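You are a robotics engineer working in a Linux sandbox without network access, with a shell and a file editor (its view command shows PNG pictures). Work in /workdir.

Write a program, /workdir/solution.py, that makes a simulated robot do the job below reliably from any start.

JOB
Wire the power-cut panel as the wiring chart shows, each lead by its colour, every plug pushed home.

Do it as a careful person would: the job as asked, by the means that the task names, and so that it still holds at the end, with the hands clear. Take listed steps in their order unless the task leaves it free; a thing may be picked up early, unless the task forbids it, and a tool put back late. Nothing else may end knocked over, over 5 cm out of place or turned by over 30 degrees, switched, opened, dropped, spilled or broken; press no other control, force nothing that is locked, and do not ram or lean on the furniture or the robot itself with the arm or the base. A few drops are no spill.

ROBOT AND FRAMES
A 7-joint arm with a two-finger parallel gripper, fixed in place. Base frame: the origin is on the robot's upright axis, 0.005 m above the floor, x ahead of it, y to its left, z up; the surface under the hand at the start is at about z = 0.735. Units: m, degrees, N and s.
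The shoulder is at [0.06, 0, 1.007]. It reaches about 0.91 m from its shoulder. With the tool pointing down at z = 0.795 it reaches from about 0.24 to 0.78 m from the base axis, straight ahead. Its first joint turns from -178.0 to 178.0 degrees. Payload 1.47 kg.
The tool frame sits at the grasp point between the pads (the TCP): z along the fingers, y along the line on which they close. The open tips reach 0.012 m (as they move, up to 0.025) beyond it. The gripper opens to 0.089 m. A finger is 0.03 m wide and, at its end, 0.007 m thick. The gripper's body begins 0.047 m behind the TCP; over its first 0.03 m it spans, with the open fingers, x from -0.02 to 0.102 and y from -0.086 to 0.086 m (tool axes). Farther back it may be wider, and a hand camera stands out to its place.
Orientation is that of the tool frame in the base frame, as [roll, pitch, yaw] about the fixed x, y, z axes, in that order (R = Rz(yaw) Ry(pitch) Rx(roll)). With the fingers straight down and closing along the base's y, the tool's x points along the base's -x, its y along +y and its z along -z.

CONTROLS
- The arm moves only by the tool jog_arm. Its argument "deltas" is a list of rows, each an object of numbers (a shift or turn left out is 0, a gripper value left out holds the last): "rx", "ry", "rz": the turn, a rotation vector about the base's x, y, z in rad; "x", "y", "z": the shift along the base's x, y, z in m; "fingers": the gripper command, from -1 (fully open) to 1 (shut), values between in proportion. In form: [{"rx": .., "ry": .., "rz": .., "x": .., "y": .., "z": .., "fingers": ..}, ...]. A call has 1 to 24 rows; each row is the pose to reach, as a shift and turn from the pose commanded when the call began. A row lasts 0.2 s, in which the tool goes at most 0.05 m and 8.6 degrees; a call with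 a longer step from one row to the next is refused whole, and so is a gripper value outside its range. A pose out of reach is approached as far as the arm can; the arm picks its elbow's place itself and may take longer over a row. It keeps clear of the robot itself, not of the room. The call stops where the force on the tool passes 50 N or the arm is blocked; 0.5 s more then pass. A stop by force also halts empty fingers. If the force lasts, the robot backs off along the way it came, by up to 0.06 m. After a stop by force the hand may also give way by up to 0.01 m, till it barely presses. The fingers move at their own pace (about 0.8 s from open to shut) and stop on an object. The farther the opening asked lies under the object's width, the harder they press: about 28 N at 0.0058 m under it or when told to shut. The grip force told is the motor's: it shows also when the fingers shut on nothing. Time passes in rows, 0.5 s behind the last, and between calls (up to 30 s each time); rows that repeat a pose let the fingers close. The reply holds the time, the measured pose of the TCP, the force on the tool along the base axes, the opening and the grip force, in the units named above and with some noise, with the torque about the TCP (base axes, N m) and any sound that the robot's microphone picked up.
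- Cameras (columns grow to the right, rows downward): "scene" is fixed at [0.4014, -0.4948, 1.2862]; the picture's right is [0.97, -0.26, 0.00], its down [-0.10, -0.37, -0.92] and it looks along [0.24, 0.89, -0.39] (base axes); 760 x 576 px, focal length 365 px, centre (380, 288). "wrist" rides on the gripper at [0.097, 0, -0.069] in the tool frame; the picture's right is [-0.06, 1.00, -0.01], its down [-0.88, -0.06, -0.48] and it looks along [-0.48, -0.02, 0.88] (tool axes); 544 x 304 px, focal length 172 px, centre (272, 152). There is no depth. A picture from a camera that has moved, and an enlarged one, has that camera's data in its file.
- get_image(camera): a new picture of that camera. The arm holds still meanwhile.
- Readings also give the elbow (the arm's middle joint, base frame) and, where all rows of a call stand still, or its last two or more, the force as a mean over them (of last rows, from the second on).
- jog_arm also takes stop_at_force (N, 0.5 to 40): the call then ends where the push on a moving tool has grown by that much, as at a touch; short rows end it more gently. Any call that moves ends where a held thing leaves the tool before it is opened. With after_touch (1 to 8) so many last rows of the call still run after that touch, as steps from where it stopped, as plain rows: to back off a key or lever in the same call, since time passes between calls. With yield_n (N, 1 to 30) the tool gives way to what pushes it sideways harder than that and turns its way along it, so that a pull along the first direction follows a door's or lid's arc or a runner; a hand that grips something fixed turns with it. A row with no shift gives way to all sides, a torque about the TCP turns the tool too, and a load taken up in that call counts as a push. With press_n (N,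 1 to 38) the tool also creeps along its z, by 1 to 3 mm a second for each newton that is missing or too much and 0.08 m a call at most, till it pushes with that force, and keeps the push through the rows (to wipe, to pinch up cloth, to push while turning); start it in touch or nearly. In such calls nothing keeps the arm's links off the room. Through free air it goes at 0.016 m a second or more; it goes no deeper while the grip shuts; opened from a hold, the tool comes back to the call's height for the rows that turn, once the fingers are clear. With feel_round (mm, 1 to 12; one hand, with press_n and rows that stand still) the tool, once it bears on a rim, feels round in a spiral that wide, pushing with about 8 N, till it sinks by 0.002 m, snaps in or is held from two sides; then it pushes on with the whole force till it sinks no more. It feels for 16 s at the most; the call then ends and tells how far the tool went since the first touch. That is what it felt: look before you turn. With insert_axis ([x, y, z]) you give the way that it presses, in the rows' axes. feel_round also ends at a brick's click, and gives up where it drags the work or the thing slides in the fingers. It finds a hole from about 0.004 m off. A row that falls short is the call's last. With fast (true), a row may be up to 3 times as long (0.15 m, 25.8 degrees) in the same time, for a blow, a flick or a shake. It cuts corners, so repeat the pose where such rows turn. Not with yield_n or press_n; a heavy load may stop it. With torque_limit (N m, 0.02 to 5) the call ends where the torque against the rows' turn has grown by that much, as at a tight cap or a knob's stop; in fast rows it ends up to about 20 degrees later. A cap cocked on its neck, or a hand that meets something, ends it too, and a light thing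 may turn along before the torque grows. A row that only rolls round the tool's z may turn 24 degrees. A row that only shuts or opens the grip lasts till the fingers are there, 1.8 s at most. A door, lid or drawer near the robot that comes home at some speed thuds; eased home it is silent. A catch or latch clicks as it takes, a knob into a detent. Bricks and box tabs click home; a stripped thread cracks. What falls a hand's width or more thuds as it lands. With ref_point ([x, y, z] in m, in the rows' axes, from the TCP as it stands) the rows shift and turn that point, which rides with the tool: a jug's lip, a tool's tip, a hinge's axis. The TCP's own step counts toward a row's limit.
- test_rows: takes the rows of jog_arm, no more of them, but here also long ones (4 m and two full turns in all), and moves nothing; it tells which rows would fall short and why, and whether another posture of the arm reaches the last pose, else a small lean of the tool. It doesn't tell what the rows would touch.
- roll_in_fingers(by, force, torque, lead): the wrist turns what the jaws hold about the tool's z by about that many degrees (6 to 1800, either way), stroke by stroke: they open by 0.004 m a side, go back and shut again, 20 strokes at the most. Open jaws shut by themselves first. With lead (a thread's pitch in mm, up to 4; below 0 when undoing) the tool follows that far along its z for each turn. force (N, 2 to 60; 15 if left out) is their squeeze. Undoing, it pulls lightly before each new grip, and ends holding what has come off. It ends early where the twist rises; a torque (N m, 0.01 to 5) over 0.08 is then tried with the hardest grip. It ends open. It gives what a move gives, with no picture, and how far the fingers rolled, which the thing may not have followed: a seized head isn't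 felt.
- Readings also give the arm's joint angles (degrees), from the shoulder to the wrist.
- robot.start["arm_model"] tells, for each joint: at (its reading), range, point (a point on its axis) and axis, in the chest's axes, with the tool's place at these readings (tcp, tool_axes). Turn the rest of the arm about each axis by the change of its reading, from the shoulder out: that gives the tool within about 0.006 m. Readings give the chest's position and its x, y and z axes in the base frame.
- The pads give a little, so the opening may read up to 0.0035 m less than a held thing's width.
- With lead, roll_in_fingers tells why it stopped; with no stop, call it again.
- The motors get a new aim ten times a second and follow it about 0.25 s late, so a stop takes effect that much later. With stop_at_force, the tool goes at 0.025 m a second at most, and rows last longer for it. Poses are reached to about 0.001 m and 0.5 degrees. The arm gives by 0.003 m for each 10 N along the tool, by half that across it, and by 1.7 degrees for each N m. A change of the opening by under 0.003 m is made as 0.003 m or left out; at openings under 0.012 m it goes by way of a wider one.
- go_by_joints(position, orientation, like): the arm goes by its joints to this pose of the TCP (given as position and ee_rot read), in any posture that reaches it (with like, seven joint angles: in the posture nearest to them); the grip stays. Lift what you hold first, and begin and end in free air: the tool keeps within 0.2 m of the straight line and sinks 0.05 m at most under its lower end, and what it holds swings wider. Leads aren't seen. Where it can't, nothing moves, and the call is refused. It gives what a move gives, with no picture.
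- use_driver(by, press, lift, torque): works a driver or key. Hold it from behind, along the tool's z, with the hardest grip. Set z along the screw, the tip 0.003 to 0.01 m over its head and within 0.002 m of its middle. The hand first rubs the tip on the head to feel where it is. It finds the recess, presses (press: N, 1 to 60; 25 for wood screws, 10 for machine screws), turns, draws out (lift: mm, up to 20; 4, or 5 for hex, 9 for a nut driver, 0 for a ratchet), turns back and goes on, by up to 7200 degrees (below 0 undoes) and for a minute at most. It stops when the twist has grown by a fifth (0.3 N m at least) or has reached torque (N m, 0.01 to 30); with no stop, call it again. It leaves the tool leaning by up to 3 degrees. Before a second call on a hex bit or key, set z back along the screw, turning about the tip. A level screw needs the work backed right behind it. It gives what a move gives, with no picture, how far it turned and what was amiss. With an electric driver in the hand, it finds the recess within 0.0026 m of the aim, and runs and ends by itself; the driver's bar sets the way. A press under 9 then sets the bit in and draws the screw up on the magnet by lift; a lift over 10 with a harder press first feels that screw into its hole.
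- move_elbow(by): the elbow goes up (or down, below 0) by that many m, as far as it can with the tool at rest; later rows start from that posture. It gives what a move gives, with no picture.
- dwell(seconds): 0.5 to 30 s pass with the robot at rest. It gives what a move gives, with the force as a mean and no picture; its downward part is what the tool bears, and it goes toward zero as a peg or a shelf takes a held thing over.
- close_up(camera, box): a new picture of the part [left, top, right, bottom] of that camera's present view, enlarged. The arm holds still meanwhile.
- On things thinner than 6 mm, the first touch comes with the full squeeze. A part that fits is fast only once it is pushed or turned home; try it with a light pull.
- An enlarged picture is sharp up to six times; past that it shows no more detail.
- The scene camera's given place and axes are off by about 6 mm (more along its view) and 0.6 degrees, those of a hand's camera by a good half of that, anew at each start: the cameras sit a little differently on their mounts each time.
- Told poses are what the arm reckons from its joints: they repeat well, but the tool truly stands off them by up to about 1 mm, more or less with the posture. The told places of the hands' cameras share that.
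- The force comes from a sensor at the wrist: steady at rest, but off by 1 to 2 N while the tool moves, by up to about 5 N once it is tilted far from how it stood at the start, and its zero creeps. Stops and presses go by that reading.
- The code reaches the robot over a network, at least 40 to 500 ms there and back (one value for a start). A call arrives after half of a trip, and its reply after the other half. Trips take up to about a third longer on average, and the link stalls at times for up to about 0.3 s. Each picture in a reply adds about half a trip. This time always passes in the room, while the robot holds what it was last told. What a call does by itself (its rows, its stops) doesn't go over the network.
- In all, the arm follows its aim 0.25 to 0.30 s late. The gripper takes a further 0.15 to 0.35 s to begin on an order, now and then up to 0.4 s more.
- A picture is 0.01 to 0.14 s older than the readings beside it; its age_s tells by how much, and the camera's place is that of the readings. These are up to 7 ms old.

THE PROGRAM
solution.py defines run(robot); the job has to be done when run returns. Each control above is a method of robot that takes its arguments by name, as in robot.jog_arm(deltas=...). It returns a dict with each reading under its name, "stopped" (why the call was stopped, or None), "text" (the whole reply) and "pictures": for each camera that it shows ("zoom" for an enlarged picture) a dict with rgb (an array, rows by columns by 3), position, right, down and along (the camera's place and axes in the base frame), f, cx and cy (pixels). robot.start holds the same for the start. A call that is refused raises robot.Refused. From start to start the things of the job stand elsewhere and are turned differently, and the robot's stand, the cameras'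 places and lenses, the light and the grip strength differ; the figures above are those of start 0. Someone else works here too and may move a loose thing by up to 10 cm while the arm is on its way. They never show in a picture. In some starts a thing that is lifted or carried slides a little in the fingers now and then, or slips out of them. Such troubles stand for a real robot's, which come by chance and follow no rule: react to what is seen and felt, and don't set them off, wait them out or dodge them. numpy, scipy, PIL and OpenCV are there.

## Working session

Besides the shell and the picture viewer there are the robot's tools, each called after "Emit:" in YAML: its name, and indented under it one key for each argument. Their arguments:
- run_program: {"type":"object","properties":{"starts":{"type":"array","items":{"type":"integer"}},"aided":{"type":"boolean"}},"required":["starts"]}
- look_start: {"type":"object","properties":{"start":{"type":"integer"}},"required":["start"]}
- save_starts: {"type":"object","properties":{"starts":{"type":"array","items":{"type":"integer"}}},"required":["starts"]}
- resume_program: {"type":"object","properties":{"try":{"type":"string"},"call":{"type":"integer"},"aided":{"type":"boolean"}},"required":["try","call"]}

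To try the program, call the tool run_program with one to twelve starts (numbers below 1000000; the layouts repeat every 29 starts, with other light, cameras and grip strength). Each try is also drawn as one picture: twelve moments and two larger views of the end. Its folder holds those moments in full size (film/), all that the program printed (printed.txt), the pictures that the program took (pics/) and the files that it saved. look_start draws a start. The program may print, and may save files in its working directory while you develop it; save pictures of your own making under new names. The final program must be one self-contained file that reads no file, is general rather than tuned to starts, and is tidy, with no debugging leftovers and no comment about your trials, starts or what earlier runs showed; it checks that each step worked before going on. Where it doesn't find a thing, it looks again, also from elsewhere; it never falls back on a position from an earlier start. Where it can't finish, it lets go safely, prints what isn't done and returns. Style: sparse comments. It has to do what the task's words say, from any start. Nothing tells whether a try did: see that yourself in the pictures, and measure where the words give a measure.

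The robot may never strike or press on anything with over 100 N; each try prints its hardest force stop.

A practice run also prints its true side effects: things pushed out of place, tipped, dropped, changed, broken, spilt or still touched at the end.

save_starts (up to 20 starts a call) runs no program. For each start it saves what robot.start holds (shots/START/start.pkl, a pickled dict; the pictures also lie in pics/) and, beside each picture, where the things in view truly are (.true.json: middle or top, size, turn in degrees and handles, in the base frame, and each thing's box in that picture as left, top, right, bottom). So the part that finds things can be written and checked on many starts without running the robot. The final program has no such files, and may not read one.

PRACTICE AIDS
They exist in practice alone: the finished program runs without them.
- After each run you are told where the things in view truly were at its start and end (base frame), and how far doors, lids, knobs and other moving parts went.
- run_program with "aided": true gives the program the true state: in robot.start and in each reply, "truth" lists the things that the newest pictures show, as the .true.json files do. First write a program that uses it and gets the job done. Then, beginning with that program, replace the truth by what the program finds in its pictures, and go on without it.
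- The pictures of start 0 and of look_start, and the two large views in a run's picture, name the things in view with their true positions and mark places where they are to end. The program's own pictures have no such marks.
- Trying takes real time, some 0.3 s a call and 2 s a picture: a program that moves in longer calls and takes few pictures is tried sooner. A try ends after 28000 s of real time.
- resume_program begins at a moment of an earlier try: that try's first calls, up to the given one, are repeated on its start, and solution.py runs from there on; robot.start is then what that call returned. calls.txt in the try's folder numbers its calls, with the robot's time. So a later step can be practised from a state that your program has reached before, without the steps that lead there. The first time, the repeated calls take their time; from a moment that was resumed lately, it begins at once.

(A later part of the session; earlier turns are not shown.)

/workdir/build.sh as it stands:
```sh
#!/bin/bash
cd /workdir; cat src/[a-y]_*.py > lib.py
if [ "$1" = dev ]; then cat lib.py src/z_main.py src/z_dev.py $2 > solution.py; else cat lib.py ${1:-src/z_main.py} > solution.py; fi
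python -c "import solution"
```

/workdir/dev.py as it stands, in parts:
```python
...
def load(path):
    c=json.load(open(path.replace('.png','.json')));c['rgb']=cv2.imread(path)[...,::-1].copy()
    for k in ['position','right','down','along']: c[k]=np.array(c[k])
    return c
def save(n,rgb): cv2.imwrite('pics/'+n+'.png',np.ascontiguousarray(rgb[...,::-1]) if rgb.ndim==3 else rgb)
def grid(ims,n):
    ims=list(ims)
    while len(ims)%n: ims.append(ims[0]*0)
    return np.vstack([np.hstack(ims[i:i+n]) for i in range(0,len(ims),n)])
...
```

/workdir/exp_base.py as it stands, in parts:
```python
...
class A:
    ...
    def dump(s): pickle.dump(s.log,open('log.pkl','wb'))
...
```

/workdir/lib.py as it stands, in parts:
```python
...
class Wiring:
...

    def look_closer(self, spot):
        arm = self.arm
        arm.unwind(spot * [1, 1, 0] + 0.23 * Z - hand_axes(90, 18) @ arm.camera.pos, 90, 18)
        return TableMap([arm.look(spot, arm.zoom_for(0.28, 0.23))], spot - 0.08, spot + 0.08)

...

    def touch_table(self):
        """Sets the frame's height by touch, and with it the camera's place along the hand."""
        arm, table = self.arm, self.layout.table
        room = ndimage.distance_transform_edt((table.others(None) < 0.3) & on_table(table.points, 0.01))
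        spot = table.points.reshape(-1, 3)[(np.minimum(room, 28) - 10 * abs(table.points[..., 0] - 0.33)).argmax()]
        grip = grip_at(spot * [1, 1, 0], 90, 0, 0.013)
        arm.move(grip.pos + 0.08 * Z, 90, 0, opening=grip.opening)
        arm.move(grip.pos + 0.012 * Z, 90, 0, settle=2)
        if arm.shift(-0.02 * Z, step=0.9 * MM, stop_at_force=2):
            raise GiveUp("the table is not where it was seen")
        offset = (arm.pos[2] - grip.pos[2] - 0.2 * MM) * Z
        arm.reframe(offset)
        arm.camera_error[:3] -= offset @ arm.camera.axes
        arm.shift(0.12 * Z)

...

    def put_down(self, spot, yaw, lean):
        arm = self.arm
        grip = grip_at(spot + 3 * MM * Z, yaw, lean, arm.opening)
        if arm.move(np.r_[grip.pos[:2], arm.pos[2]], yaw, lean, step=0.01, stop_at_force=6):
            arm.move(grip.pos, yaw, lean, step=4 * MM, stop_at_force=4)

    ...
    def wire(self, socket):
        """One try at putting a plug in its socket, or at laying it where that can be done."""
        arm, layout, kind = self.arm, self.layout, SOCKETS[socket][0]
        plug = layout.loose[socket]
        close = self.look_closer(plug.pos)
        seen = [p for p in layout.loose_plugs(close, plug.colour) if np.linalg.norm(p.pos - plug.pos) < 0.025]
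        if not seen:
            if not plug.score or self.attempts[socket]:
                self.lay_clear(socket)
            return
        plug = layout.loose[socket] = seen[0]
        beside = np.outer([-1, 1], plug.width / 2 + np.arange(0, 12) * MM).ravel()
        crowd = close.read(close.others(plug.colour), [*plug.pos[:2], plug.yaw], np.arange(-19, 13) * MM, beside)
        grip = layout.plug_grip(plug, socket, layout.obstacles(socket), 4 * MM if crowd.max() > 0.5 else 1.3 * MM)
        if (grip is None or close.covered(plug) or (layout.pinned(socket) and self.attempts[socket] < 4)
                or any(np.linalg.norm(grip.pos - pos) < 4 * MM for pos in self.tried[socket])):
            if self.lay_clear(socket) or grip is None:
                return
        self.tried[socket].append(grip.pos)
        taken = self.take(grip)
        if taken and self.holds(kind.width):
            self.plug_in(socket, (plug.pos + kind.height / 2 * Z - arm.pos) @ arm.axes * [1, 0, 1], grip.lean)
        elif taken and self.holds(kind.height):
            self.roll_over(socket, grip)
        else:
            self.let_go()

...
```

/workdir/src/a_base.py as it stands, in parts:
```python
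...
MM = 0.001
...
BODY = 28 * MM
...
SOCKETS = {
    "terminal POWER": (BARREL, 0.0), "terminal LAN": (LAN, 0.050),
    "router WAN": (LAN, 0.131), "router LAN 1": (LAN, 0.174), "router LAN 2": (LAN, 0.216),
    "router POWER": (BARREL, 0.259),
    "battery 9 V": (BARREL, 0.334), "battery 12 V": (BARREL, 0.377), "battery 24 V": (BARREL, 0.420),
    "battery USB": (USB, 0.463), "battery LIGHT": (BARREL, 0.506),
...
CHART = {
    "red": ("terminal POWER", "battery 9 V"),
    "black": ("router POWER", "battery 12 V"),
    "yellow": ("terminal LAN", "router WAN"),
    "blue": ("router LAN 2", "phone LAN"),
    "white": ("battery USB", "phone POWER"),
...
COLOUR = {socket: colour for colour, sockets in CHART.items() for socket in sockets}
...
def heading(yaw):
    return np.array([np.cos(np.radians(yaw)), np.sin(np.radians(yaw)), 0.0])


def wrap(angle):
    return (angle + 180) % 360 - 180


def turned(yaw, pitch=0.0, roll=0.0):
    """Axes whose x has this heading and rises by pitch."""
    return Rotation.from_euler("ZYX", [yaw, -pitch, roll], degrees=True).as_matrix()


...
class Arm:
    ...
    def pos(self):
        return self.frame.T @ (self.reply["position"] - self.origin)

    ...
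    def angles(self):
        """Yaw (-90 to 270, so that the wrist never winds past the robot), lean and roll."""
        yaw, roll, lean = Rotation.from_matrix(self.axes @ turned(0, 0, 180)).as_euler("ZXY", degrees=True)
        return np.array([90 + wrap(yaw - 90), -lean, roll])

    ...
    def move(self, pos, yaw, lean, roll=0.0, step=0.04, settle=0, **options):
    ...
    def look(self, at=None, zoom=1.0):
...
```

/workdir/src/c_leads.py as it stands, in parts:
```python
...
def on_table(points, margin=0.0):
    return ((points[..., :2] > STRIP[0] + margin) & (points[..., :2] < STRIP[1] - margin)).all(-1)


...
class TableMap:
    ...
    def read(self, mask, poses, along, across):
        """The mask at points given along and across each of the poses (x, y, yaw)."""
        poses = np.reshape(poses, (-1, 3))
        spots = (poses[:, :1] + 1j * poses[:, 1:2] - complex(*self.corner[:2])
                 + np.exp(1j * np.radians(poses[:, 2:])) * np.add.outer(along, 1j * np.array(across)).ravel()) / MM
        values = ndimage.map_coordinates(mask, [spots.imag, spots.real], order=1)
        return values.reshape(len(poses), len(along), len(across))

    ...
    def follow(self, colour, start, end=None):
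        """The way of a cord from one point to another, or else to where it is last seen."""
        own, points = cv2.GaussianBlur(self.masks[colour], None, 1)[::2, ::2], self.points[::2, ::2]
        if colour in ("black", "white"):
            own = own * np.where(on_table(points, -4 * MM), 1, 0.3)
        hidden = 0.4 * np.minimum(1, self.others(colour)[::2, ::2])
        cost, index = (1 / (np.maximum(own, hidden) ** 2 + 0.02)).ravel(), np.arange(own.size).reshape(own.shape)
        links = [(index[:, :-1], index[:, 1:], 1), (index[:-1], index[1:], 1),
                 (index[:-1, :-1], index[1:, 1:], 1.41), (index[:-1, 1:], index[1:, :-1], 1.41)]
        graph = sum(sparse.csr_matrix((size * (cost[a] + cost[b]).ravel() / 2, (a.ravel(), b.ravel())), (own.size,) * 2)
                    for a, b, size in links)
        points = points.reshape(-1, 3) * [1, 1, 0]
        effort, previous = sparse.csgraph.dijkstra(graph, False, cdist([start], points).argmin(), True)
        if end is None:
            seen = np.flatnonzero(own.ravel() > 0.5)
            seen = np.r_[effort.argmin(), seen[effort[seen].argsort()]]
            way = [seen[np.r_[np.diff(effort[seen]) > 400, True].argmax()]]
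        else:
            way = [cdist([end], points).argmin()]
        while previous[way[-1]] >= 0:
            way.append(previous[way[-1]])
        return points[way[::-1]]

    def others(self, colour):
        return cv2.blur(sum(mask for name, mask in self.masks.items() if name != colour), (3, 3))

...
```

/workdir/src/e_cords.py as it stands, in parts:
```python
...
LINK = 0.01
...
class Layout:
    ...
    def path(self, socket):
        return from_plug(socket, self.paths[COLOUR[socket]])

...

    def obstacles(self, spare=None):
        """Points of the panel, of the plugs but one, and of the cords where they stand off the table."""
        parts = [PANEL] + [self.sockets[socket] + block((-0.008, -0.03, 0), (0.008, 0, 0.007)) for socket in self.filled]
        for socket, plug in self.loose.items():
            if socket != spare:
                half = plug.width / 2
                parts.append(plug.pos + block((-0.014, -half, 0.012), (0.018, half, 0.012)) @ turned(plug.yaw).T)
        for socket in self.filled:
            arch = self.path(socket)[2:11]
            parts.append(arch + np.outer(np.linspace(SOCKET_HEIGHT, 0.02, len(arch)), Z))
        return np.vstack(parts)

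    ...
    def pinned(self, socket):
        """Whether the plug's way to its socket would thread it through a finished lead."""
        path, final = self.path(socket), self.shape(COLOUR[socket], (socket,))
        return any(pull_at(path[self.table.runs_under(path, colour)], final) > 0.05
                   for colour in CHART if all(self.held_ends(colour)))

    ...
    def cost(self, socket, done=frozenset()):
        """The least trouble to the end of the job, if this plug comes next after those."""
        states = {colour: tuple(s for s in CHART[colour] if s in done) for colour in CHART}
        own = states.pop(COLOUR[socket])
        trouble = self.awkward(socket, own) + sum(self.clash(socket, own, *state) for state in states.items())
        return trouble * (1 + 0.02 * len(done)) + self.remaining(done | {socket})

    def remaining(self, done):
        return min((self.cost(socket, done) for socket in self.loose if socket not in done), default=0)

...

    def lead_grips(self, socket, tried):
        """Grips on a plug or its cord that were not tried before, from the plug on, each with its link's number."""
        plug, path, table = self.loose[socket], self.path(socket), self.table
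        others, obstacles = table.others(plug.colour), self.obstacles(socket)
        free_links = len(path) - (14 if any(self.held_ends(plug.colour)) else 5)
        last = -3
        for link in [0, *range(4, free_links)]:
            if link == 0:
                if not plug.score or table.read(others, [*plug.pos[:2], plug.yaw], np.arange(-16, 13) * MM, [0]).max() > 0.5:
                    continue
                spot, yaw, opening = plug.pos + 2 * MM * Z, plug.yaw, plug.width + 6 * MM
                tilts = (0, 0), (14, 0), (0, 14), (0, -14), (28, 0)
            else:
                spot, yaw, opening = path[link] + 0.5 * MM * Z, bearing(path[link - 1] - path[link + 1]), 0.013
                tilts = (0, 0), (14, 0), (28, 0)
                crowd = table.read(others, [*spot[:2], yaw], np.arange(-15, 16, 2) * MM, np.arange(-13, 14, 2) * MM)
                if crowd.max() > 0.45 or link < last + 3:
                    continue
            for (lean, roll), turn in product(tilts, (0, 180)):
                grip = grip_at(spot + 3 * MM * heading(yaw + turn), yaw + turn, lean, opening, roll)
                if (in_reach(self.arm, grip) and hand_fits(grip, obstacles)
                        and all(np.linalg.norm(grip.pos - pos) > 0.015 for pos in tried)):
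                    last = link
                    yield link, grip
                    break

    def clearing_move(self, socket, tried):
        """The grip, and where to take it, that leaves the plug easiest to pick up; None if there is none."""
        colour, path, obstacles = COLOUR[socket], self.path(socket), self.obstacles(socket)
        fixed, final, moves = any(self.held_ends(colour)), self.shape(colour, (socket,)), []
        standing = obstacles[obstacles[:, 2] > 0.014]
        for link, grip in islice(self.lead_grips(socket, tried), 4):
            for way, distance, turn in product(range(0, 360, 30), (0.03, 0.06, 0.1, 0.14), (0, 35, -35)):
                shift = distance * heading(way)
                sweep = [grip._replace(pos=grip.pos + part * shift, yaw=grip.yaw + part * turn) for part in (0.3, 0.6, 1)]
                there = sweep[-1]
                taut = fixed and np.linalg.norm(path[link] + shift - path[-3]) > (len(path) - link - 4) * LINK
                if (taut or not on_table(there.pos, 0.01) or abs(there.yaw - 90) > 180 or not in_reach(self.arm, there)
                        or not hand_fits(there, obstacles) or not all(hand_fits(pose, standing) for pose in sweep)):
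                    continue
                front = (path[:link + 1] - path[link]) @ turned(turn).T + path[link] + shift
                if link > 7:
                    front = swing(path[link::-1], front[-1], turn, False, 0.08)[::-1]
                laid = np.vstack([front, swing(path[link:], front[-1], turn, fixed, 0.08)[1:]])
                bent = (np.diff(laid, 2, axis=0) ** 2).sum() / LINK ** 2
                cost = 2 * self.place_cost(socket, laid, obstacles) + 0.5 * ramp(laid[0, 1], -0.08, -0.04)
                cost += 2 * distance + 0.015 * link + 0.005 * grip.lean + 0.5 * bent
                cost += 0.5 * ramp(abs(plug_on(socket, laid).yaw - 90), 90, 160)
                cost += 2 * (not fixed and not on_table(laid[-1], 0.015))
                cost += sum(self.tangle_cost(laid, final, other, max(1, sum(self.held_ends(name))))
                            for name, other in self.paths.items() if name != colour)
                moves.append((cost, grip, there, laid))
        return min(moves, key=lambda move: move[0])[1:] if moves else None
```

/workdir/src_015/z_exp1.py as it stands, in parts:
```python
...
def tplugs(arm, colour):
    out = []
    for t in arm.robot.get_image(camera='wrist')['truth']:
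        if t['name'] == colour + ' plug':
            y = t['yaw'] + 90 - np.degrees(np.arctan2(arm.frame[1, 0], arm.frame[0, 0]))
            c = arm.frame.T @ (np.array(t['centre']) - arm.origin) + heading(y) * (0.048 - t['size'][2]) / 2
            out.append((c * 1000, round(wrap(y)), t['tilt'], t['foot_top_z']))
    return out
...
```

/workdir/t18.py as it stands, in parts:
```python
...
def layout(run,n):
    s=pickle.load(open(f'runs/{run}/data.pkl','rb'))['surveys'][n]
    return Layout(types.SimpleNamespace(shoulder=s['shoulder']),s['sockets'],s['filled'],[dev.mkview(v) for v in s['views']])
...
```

View /workdir/pics/m1.png

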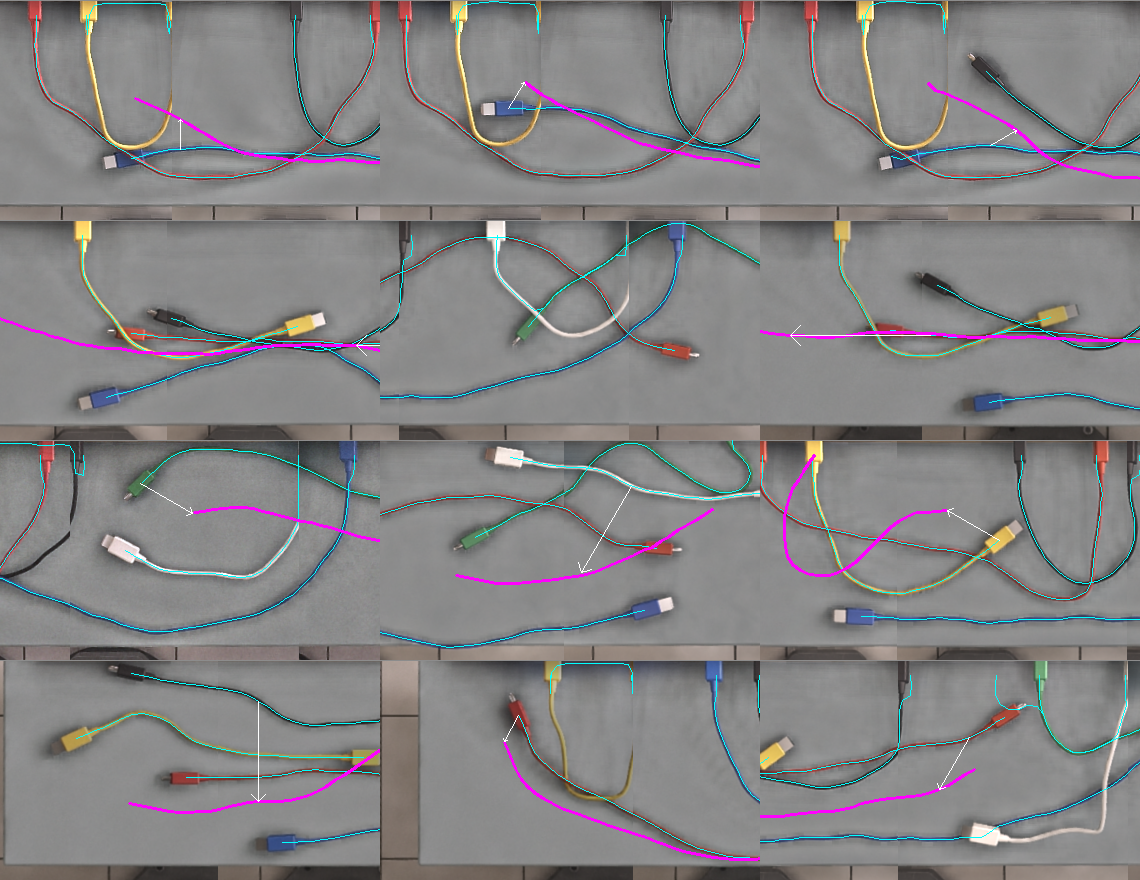

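```bash
cd /workdir && python - <<'E'
s=open('src/c_leads.py').read()
s=s.replace("hidden = 0.4 * np.minimum(1, self.others(colour)[::2, ::2])","hidden = 0.35 * np.minimum(1, self.others(colour)[::2, ::2]) * on_table(points, 0.012)")
open('src/c_leads.py','w').write(s)
s=open('src/e_cords.py').read()
s=s.replace("def obstacles(self, spare=None):","def obstacles(self, spare, cords=True):")
s=s.replace("        for socket in self.filled:\n            arch","        for socket in self.filled if cords else ():\n            arch")
s=s.replace("def lead_grips(self, socket, tried):","def lead_grips(self, socket, tried, strict):")
s=s.replace("table.others(plug.colour), self.obstacles(socket)\n","table.others(plug.colour), self.obstacles(socket, strict)\n")
s=s.replace("if crowd.max() > 0.45 or link < last + 3:","if (crowd.max() if strict else crowd[0, :, 6:8].max()) > 0.45 or link < last + 3:")
s=s.replace("def clearing_move(self, socket, tried):","def clearing_move(self, socket, tried, strict=True):")
s=s.replace("self.path(socket), self.obstacles(socket)\n","self.path(socket), self.obstacles(socket, strict)\n")
s=s.replace('''                cost += 2 * (not fixed''','''                cost += 3 * link * max(0, shift @ (path[max(link - 1, 0)] - path[link + 1]) / (2 * LINK))
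                cost += 2 * (not fixed''')
s=s.replace('''        return min(moves, key=lambda move: move[0])[1:] if moves else None
''','''        if moves:
            return min(moves, key=lambda move: move[0])[1:]
        return self.clearing_move(socket, tried[-1:], False) if strict else None
''')
open('src/e_cords.py','w').write(s)
E
cat > src/z_dev.py <<'E'


# ======== development logging
import pickle
np.set_printoptions(precision=1, suppress=True, linewidth=200)
LOG = []; DATA = {'surveys': [], 'inspect': [], 'close': []}; BRIEF = []; MAPS = []; VIEWS = []; CALLS = [0]
def log(*a): LOG.append(' '.join(str(x) for x in a))
def S(s): return COLOUR[s][:3] + 'LR'[CHART[COLOUR[s]].index(s)]
def P(p): return '%s%d(%.0f,%.0f,%.0f;%.2f)' % (p.colour, p.width * 1000 + .5, p.pos[0] * 1e3, p.pos[1] * 1e3, p.yaw, p.score)
def I(v, k=1000): return '[' + ' '.join('%.0f' % (x * k) for x in v) + ']'
def px(p): return np.c_[(p[:, 0] + 0.12) * 1000, -p[:, 1] * 1000 - 1].round().astype(np.int32)
def tplugs(arm, truth, colour):
    out = []
    for t in truth or []:
        if t['name'] == colour + ' plug':
            y = t['yaw'] + 90 - np.degrees(np.arctan2(arm.frame[1, 0], arm.frame[0, 0]))
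            c = arm.frame.T @ (np.array(t['centre']) - arm.origin) + heading(y) * (0.048 - t['size'][2]) / 2
            out.append((c, round(wrap(y)), t['tilt'], round(1000 * np.ptp(t['foot_top_z']))))
    return out
def wrapm(cls, name, after, before=None):
    f = getattr(cls, name)
    def g(self, *a, **k):
        if before: before(self, *a, **k)
        r = f(self, *a, **k)
        if after: after(self, r, *a, **k)
        return r
    setattr(cls, name, g)
def plan(L):
    done = frozenset(); o = []
    while len(done) < len(L.loose):
        s = min((s for s in L.loose if s not in done), key=lambda s: L.cost(s, done)); c = L.cost(s, done) - L.remaining(done | {s}); done |= {s}
        o.append(S(s) + (':%.1f' % c if c > 0.25 else ''))
    return ' '.join(o)
def _survey(s, r):
    n, L = len(MAPS), s.layout
    im = np.clip(np.exp(L.table.contrast) * 140, 0, 255).astype(np.uint8)[::-1, :, ::-1].copy()
    for p in L.paths.values():
        for q in px(p): cv2.circle(im, tuple(q.tolist()), 0, (255, 255, 0), -1)
    for p in L.loose.values():
        q = np.array([p.pos + turned(p.yaw) @ [a, b, 0] for a, b in ((-.016, -.011), (-.016, .011), (.016, .011), (.034, 0), (.016, -.011))])
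        cv2.polylines(im, [px(q)], True, (255, 0, 255) if p.score else (0, 255, 0), 1)
    cv2.putText(im, str(n), (4, 16), 0, 0.6, (0, 255, 255), 2)
    MAPS.append(im)
    log('--- survey', n, 'call', CALLS[0], plan(L))
    log('  all', ' '.join(P(p) for p in L.loose.values()), {c: len(p) for c, p in L.paths.items()}, s.arm.reply['joint angles'])
    DATA['surveys'].append(dict(views=VIEWS[-4:], filled=set(s.filled), sockets=s.sockets, shoulder=s.arm.shoulder, call=CALLS[0]))
    if n == 0: cv2.imwrite('chart.png', s.arm.look(np.array([0.35, 0.2, 0.1]), 1.8).rgb[..., ::-1].astype(np.uint8))
wrapm(Wiring, 'survey', _survey)
wrapm(Arm, 'look', lambda s, v, *a, **k: VIEWS.append(dict(v.__dict__, rgb=v.rgb.astype(np.uint8))))
def _table(s, r):
    DATA['frame'] = dict(origin=s.arm.origin.tolist(), frame=s.arm.frame.tolist(), error=s.arm.camera_error.tolist(), sockets={k: v.tolist() for k, v in s.sockets.items()})
wrapm(Wiring, 'touch_table', _table)
wrapm(Wiring, 'look_closer', lambda s, r, spot: DATA['close'].append((len(MAPS) - 1, spot, VIEWS[-1])))
def _wire(s, r, so):
    BRIEF.append(str(len(s.filled)) if so in s.filled else S(so) + ''.join(MARK)); MARK.clear()
MARK = []
wrapm(Wiring, 'wire', _wire, lambda s, so: log('wire', S(so), P(s.layout.loose[so]), 'pinned' * bool(s.layout.pinned(so))))
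wrapm(TableMap, 'covered', lambda s, r, p: r and log('  covered'))
def _move(s, r, so, tried, strict=True):
    if r and strict:
        cv2.polylines(MAPS[-1], [px(r[2][:12])], False, (255, 255, 255), 1); a, b = px(np.array([r[0].pos, r[1].pos])); cv2.arrowedLine(MAPS[-1], tuple(a.tolist()), tuple(b.tolist()), (0, 255, 0), 1)
        log('  clear to', I(r[1].pos), '%.0f' % r[1].yaw, 'plug', I(r[2][0])); MARK.append('~')
    else: log('  clear: relaxed' if not strict else '  clear: NONE')
wrapm(Layout, 'clearing_move', _move)
wrapm(Wiring, 'take', lambda s, r, g: (log('  take', I(g.pos), I(g[1:4], 1), r, 'dz %.1f' % (s.arm.pos[2] * 1000 - g.pos[2] * 1000), 'o %.1f' % (s.arm.opening * 1000), 'call', CALLS[0]), r or MARK.append('t')))
wrapm(Wiring, 'roll_over', lambda s, r, *a: (log('  roll_over', r), MARK.append('r')))
wrapm(Wiring, 'put_down', lambda s, r, *a: (log('  put_down'), MARK.append('p')))
PEAK = [0]
def _trace(s, load, off, couple):
    PEAK[0] = max(PEAK[0], -load[1]); log('    push', off * 1000, load, '%.2f' % couple, 'snap' in s.arm.reply['text'], '%.1f' % s.arm.angles[1])
Wiring.trace = _trace
def _press(s, r, *a): log('  press', r, '%.0f N' % PEAK[0], 'lean %.1f' % s.arm.angles[1]); PEAK[0] = 0; r == 'home' or MARK.append(r[0])
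def _held(s, so, mouth, lean, first):
    arm = s.arm
    if 'truth' in arm.reply and not MARK:
        c = arm.pos + s.sockets[so] - (BODY / 2 + SOCKETS[so][0].tip) * Y - mouth
        t = tplugs(arm, arm.robot.get_image(camera='wrist').get('truth'), COLOUR[so])
        t = min(t, key=lambda q: np.linalg.norm(q[0] - c)) if t else None
        if t and (abs(t[0] - c).max() > 2.2 * MM or abs(t[2] - 90) > 2): log('  held', (t[0] - c) * 1000, t[1:])
wrapm(Wiring, 'press', _press, _held)
def _inspect(s, r, so):
    DATA['inspect'].append((so, s.sockets[so], VIEWS[-1])); log('  inspect', S(so), r and round(r * 1000, 1))
wrapm(Wiring, 'inspect', _inspect)
def _jog(s, r, *a, **k):
    heard = [l for l in s.reply['text'].split('\n') if l.startswith('heard') and 'snap' not in l]
    why = str(s.reply['stopped']).split(';')[0].replace('the force on the tool changed by as much as was asked', 'touch%s' % k.get('stop_at_force'))
    if not r or heard: log('      !', why[11:90], *heard, I(s.pos), s.force)
    if 'left the tool' in why: MARK.append('D')
wrapm(Arm, 'jog', _jog)
wrapm(Arm, 'move', lambda s, r, pos, *a, **k: r or s.reply['stopped'] or log('      short', I(s.pos - pos), s.reply['joint angles']))
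class Counted:
    def __init__(self, robot): self.r, self.start, self.Refused = robot, robot.start, robot.Refused
    def __getattr__(self, name):
        def f(**k):
            CALLS[0] += 1
            try: return getattr(self.r, name)(**k)
            except self.Refused as e: log('      refused', name, str(e)[:200]); raise
        return f
_run = run
def run(robot):
    import traceback
    try: _run(Counted(robot))
    except Exception: log(traceback.format_exc()); print(traceback.format_exc()[-600:])
    open('log.txt', 'w').write('\n'.join(LOG) + '\n')
    for i in range(0, len(MAPS), 6): cv2.imwrite('maps%d.png' % (i // 6), np.vstack(MAPS[i:i + 6]))
    pickle.dump(DATA, open('data.pkl', 'wb'))
    print(' '.join(BRIEF))
E
cat > lg.sh <<'E'
#!/bin/bash
grep -v '^    push\|^  all' runs/$1/log.txt | sed -n "/survey ${2:-0} /,/survey ${3:-99} /p" | cut -c1-150
E
./build.sh dev; OMP_NUM_THREADS=1 python t18.py | tail -12; python - <<'E'
import cv2,glob,dev
dev.save('m1',dev.grid([cv2.imread(f)[...,::-1] for f in sorted(glob.glob('runs/015*/chart.png'))][:2],2))
E
```

```text
2 blaL yelL:1.1 yelR:1.4 redL:0.6 whiR bluL redR:3.6 blaR greL whiL bluR 0.7 0.1
3 bluL redR:0.6 blaL:0.8 yelL yelR:1.9 blaR:0.6 whiL:1.8 greL:1.1 redL whiR bluR 0.7 0.1
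4 blaL:0.7 yelR:1.0 yelL redR:0.5 blaR:0.3 bluL:2.3 whiL:0.3 whiR greL:0.7 redL bluR 0.6 0.1
5 blaR whiR:0.7 greL whiL:0.7 yelL blaL redL yelR:4.6 bluL:0.3 bluR redR:1.9 0.7 0.1
6 blaR yelL redL:0.9 whiR bluL:0.7 redR:1.0 blaL yelR:3.4 greL:0.7 whiL bluR 0.7 0.1
7 bluL:2.4 redL blaR blaL:0.8 yelL yelR:0.5 redR:1.4 whiR greL:2.2 bluR whiL 0.6 0.1
8 yelL redL blaL:1.0 yelR:1.5 redR:0.6 whiR:0.7 bluR:0.6 greL:3.0 bluL:0.3 blaR:1.5 whiL:1.4 0.7 0.1
9 redL yelR bluR bluL redR:1.5 blaL:1.1 yelL:1.5 blaR:0.3 greL whiR:2.9 whiL 0.6 0.1Traceback (most recent call last):
  File "/workdir/t18.py", line 23, in <module>
    L=layout('015_start%d'%k,n);t=time.time();m=L.clearing_move(so,[]);im=draw(L)
                                                ~~~~~~~~~~~~~~~^^^^^^^
  File "/workdir/lib.py", line 831, in clearing_move
    for link, grip in islice(self.lead_grips(socket, tried), 4):
                             ~~~~~~~~~~~~~~~^^^^^^^^^^^^^^^
TypeError: Layout.lead_grips() missing 1 required positional argument: 'strict'
```

View /workdir/pics/m1.png

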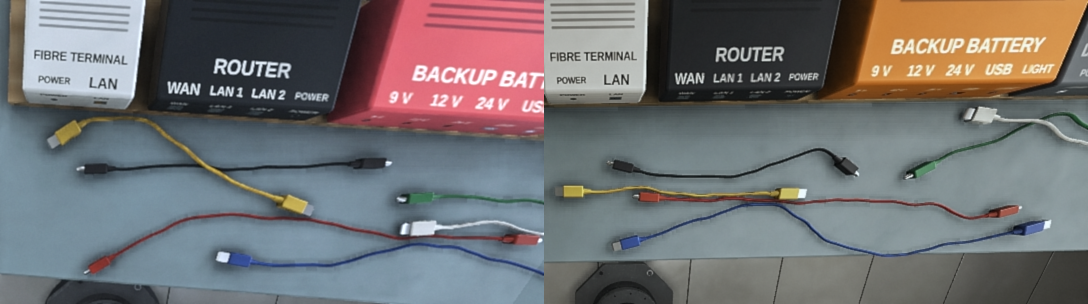

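Emit:
run_program:
  starts: [12,14,15,16]
  aided: true

```text
start 12: the program ran to its end; ended at 178 s after 105 calls; force stops 0; side effects: none; picture: runs/017_start12/film.png
truly, at the start (base frame, m): red lead middle [0.569, 0.078, 0.746]; red plug middle [0.371, 0.249, 0.75], turned 47.0 degrees; red plug middle [0.759, -0.107, 0.75], turned -134.0 degrees; black lead middle [0.463, 0.239, 0.746]; black plug middle [0.367, 0.367, 0.75], turned 30.0 degrees; black plug middle [0.591, 0.146, 0.75], turned -117.0 degrees; yellow lead middle [0.45, 0.227, 0.75]; yellow plug middle [0.35, 0.322, 0.751], turned 45.0 degrees; yellow plug middle [0.527, 0.098, 0.75], turned -153.0 degrees; blue lead middle [0.469, 0.028, 0.746]; blue plug middle [0.305, 0.293, 0.75], turned 17.0 degrees; blue plug middle [0.655, -0.196, 0.75], turned -85.0 degrees; white lead middle [0.716, -0.167, 0.747]; white plug middle [0.633, -0.08, 0.749], turned 32.0 degrees; white plug middle [0.739, -0.284, 0.75], turned 157.0 degrees; green lead middle [0.725, -0.094, 0.749]
truly, at the end (base frame, m): red lead middle [0.567, 0.077, 0.746]; red plug middle [0.368, 0.246, 0.75], turned 45.0 degrees; red plug middle [0.759, -0.107, 0.75], turned -134.0 degrees; black lead middle [0.485, 0.199, 0.76]; black plug middle [0.533, 0.231, 0.778], turned -54.0 degrees; black plug middle [0.591, 0.135, 0.75], turned -97.0 degrees; yellow lead middle [0.397, 0.267, 0.762]; yellow plug middle [0.319, 0.33, 0.75], turned 8.0 degrees; yellow plug middle [0.459, 0.335, 0.777], turned -53.0 degrees; blue lead middle [0.469, 0.028, 0.746]; blue plug middle [0.305, 0.293, 0.75], turned 17.0 degrees; blue plug middle [0.655, -0.196, 0.75], turned -85.0 degrees; white lead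 middle [0.716, -0.167, 0.747]; white plug middle [0.633, -0.08, 0.749], turned 32.0 degrees; white plug middle [0.739, -0.284, 0.75], turned 157.0 degrees; green lead middle [0.726, -0.094, 0.749]
tion.py", line 1107, in g
    r = f(self, *a, **k)
  File "solution.py", line 959, in wire
    if self.lay_clear(socket) or grip is None:
       ~~~~~~~~~~~~~~^^^^^^^^
  File "solution.py", line 972, in lay_clear
    move = self.layout.clearing_move(socket, self.tried[socket][-3:])
  File "solution.py", line 1107, in g
    r = f(self, *a, **k)
  File "solution.py", line 831, in clearing_move
    for link, grip in islice(self.lead_grips(socket, tried), 4):
                             ~~~~~~~~~~~~~~~^^^^^^^^^^^^^^^
TypeError: Layout.lead_grips() missing 1 required positional argument: 'strict'

1 2

start 14: the program ran to its end; ended at 191 s after 105 calls; force stops 0; side effects: none; picture: runs/017_start14/film.png
truly, at the start (base frame, m): red lead middle [0.331, 0.275, 0.75]; red plug middle [0.196, 0.499, 0.754], turned 43.0 degrees; red plug middle [0.47, 0.062, 0.754], turned -122.0 degrees; black lead middle [0.329, 0.416, 0.751]; black plug middle [0.256, 0.556, 0.754], turned 23.0 degrees; black plug middle [0.423, 0.293, 0.754], turned -159.0 degrees; yellow lead middle [0.304, 0.379, 0.751]; yellow plug middle [0.221, 0.508, 0.754], turned 33.0 degrees; yellow plug middle [0.386, 0.249, 0.754], turned -147.0 degrees; blue lead middle [0.292, 0.266, 0.75]; blue plug middle [0.098, 0.48, 0.754], turned 59.0 degrees; blue plug middle [0.441, 0.019, 0.754], turned -117.0 degrees; white lead middle [0.549, 0.06, 0.752]; white plug middle [0.45, 0.152, 0.753], turned 40.0 degrees; white plug middle [0.665, -0.012, 0.754], turned -119.0 degrees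; green lead middle [0.608, 0.002, 0.752]
truly, at the end (base frame, m): red lead middle [0.317, 0.31, 0.757]; red plug middle [0.193, 0.502, 0.754], turned 44.0 degrees; red plug middle [0.45, 0.297, 0.782], turned -54.0 degrees; black lead middle [0.329, 0.416, 0.751]; black plug middle [0.256, 0.556, 0.754], turned 23.0 degrees; black plug middle [0.423, 0.293, 0.754], turned -159.0 degrees; yellow lead middle [0.229, 0.421, 0.762]; yellow plug middle [0.234, 0.507, 0.756], turned -44.0 degrees; yellow plug middle [0.33, 0.461, 0.782], turned -54.0 degrees; blue lead middle [0.286, 0.27, 0.75]; blue plug middle [0.096, 0.482, 0.754], turned 69.0 degrees; blue plug middle [0.441, 0.016, 0.754], turned -122.0 degrees; white lead middle [0.549, 0.06, 0.752]; white plug middle [0.45, 0.152, 0.753], turned 40.0 degrees; white plug middle [0.665, -0.012, 0.754], turned -119.0 degrees; green lead middle [0.608, 0.002, 0.752]
tion.py", line 1107, in g
    r = f(self, *a, **k)
  File "solution.py", line 959, in wire
    if self.lay_clear(socket) or grip is None:
       ~~~~~~~~~~~~~~^^^^^^^^
  File "solution.py", line 972, in lay_clear
    move = self.layout.clearing_move(socket, self.tried[socket][-3:])
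  File "solution.py", line 1107, in g
    r = f(self, *a, **k)
  File "solution.py", line 831, in clearing_move
    for link, grip in islice(self.lead_grips(socket, tried), 4):
                             ~~~~~~~~~~~~~~~^^^^^^^^^^^^^^^
TypeError: Layout.lead_grips() missing 1 required positional argument: 'strict'

1 2

start 15: the program ran to its end; ended at 184 s after 106 calls; force stops 0; side effects: none; picture: runs/017_start15/film.png
truly, at the start (base frame, m): red lead middle [0.449, 0.239, 0.744]; red plug middle [0.26, 0.426, 0.748], turned 44.0 degrees; red plug middle [0.607, 0.029, 0.748], turned -157.0 degrees; black lead middle [0.388, 0.358, 0.745]; black plug middle [0.314, 0.487, 0.748], turned 3.0 degrees; black plug middle [0.525, 0.291, 0.748], turned -110.0 degrees; yellow lead middle [0.328, 0.341, 0.747]; yellow plug middle [0.202, 0.42, 0.749], turned 71.0 degrees; yellow plug middle [0.461, 0.266, 0.749], turned -117.0 degrees; blue lead middle [0.497, 0.109, 0.744]; blue plug middle [0.281, 0.344, 0.749], turned 43.0 degrees; blue plug middle [0.712, -0.126, 0.749], turned -138.0 degrees; white lead middle [0.667, 0.084, 0.746]; white plug middle [0.577, 0.166, 0.747], turned 70.0 degrees; white plug middle [0.715, -0.04, 0.748], turned -161.0 degrees; green lead middle [0.728, 0.051, 0.746]
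truly, at the end (base frame, m): red lead middle [0.445, 0.235, 0.744]; red plug middle [0.26, 0.426, 0.748], turned 44.0 degrees; red plug middle [0.607, 0.029, 0.748], turned -157.0 degrees; black lead middle [0.388, 0.358, 0.745]; black plug middle [0.314, 0.487, 0.748], turned 3.0 degrees; black plug middle [0.525, 0.291, 0.748], turned -110.0 degrees; yellow lead middle [0.285, 0.418, 0.762]; yellow plug middle [0.318, 0.502, 0.776], turned -45.0 degrees; yellow plug middle [0.375, 0.444, 0.776], turned -45.0 degrees; blue lead middle [0.498, 0.11, 0.744]; blue plug middle [0.298, 0.358, 0.749], turned 34.0 degrees; blue plug middle [0.712, -0.126, 0.749], turned -138.0 degrees; white lead middle [0.667, 0.084, 0.746]; white plug middle [0.577, 0.166, 0.747], turned 70.0 degrees; white plug middle [0.715, -0.04, 0.748], turned -161.0 degrees; green lead middle [0.728, 0.051, 0.746]
tion.py", line 1107, in g
    r = f(self, *a, **k)
  File "solution.py", line 959, in wire
    if self.lay_clear(socket) or grip is None:
       ~~~~~~~~~~~~~~^^^^^^^^
  File "solution.py", line 972, in lay_clear
    move = self.layout.clearing_move(socket, self.tried[socket][-3:])
  File "solution.py", line 1107, in g
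    r = f(self, *a, **k)
  File "solution.py", line 831, in clearing_move
    for link, grip in islice(self.lead_grips(socket, tried), 4):
                             ~~~~~~~~~~~~~~~^^^^^^^^^^^^^^^
TypeError: Layout.lead_grips() missing 1 required positional argument: 'strict'

1 2

start 16: the program ran to its end; ended at 621 s after 285 calls; force stops 0; side effects: none; picture: runs/017_start16/film.png
truly, at the start (base frame, m): red lead middle [0.384, 0.172, 0.736]; red plug middle [0.274, 0.394, 0.74], turned -21.0 degrees; red plug middle [0.502, -0.062, 0.74], turned -152.0 degrees; black lead middle [0.405, 0.304, 0.737]; black plug middle [0.348, 0.453, 0.74], turned 13.0 degrees; black plug middle [0.504, 0.18, 0.74], turned -131.0 degrees; yellow lead middle [0.353, 0.336, 0.737]; yellow plug middle [0.287, 0.475, 0.741], turned 26.0 degrees; yellow plug middle [0.42, 0.198, 0.741], turned -154.0 degrees; blue lead middle [0.561, 0.032, 0.737]; blue plug middle [0.431, 0.3, 0.741], turned 72.0 degrees; blue plug middle [0.688, -0.234, 0.741], turned -106.0 degrees; white lead middle [0.578, -0.048, 0.737]; white plug middle [0.503, 0.066, 0.739], turned 34.0 degrees; white plug middle [0.654, -0.161, 0.74], turned -146.0 degrees; green lead middle [0.627, -0.07, 0.739]
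truly, at the end (base frame, m): red lead middle [0.331, 0.308, 0.748]; red plug middle [0.338, 0.516, 0.768], turned -59.0 degrees; red plug middle [0.51, 0.23, 0.768], turned -59.0 degrees; black lead middle [0.402, 0.229, 0.75]; black plug middle [0.472, 0.294, 0.768], turned -59.0 degrees; black plug middle [0.499, 0.171, 0.74], turned -92.0 degrees; yellow lead middle [0.315, 0.396, 0.752]; yellow plug middle [0.366, 0.474, 0.768], turned -59.0 degrees; yellow plug middle [0.408, 0.405, 0.768], turned -59.0 degrees; blue lead middle [0.554, 0.064, 0.743]; blue plug middle [0.431, 0.3, 0.741], turned 69.0 degrees; blue plug middle [0.674, -0.039, 0.768], turned -59.0 degrees; white lead middle [0.527, 0.002, 0.747]; white plug middle [0.443, 0.092, 0.739], turned 19.0 degrees; white plug middle [0.643, 0.009, 0.768], turned -59.0 degrees; green lead middle [0.628, -0.064, 0.744]
tion.py", line 1107, in g
    r = f(self, *a, **k)
  File "solution.py", line 959, in wire
    if self.lay_clear(socket) or grip is None:
       ~~~~~~~~~~~~~~^^^^^^^^
  File "solution.py", line 972, in lay_clear
    move = self.layout.clearing_move(socket, self.tried[socket][-3:])
  File "solution.py", line 1107, in g
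    r = f(self, *a, **k)
  File "solution.py", line 831, in clearing_move
    for link, grip in islice(self.lead_grips(socket, tried), 4):
                             ~~~~~~~~~~~~~~~^^^^^^^^^^^^^^^
TypeError: Layout.lead_grips() missing 1 required positional argument: 'strict'

1 2 3 4 5 6 7 8
```

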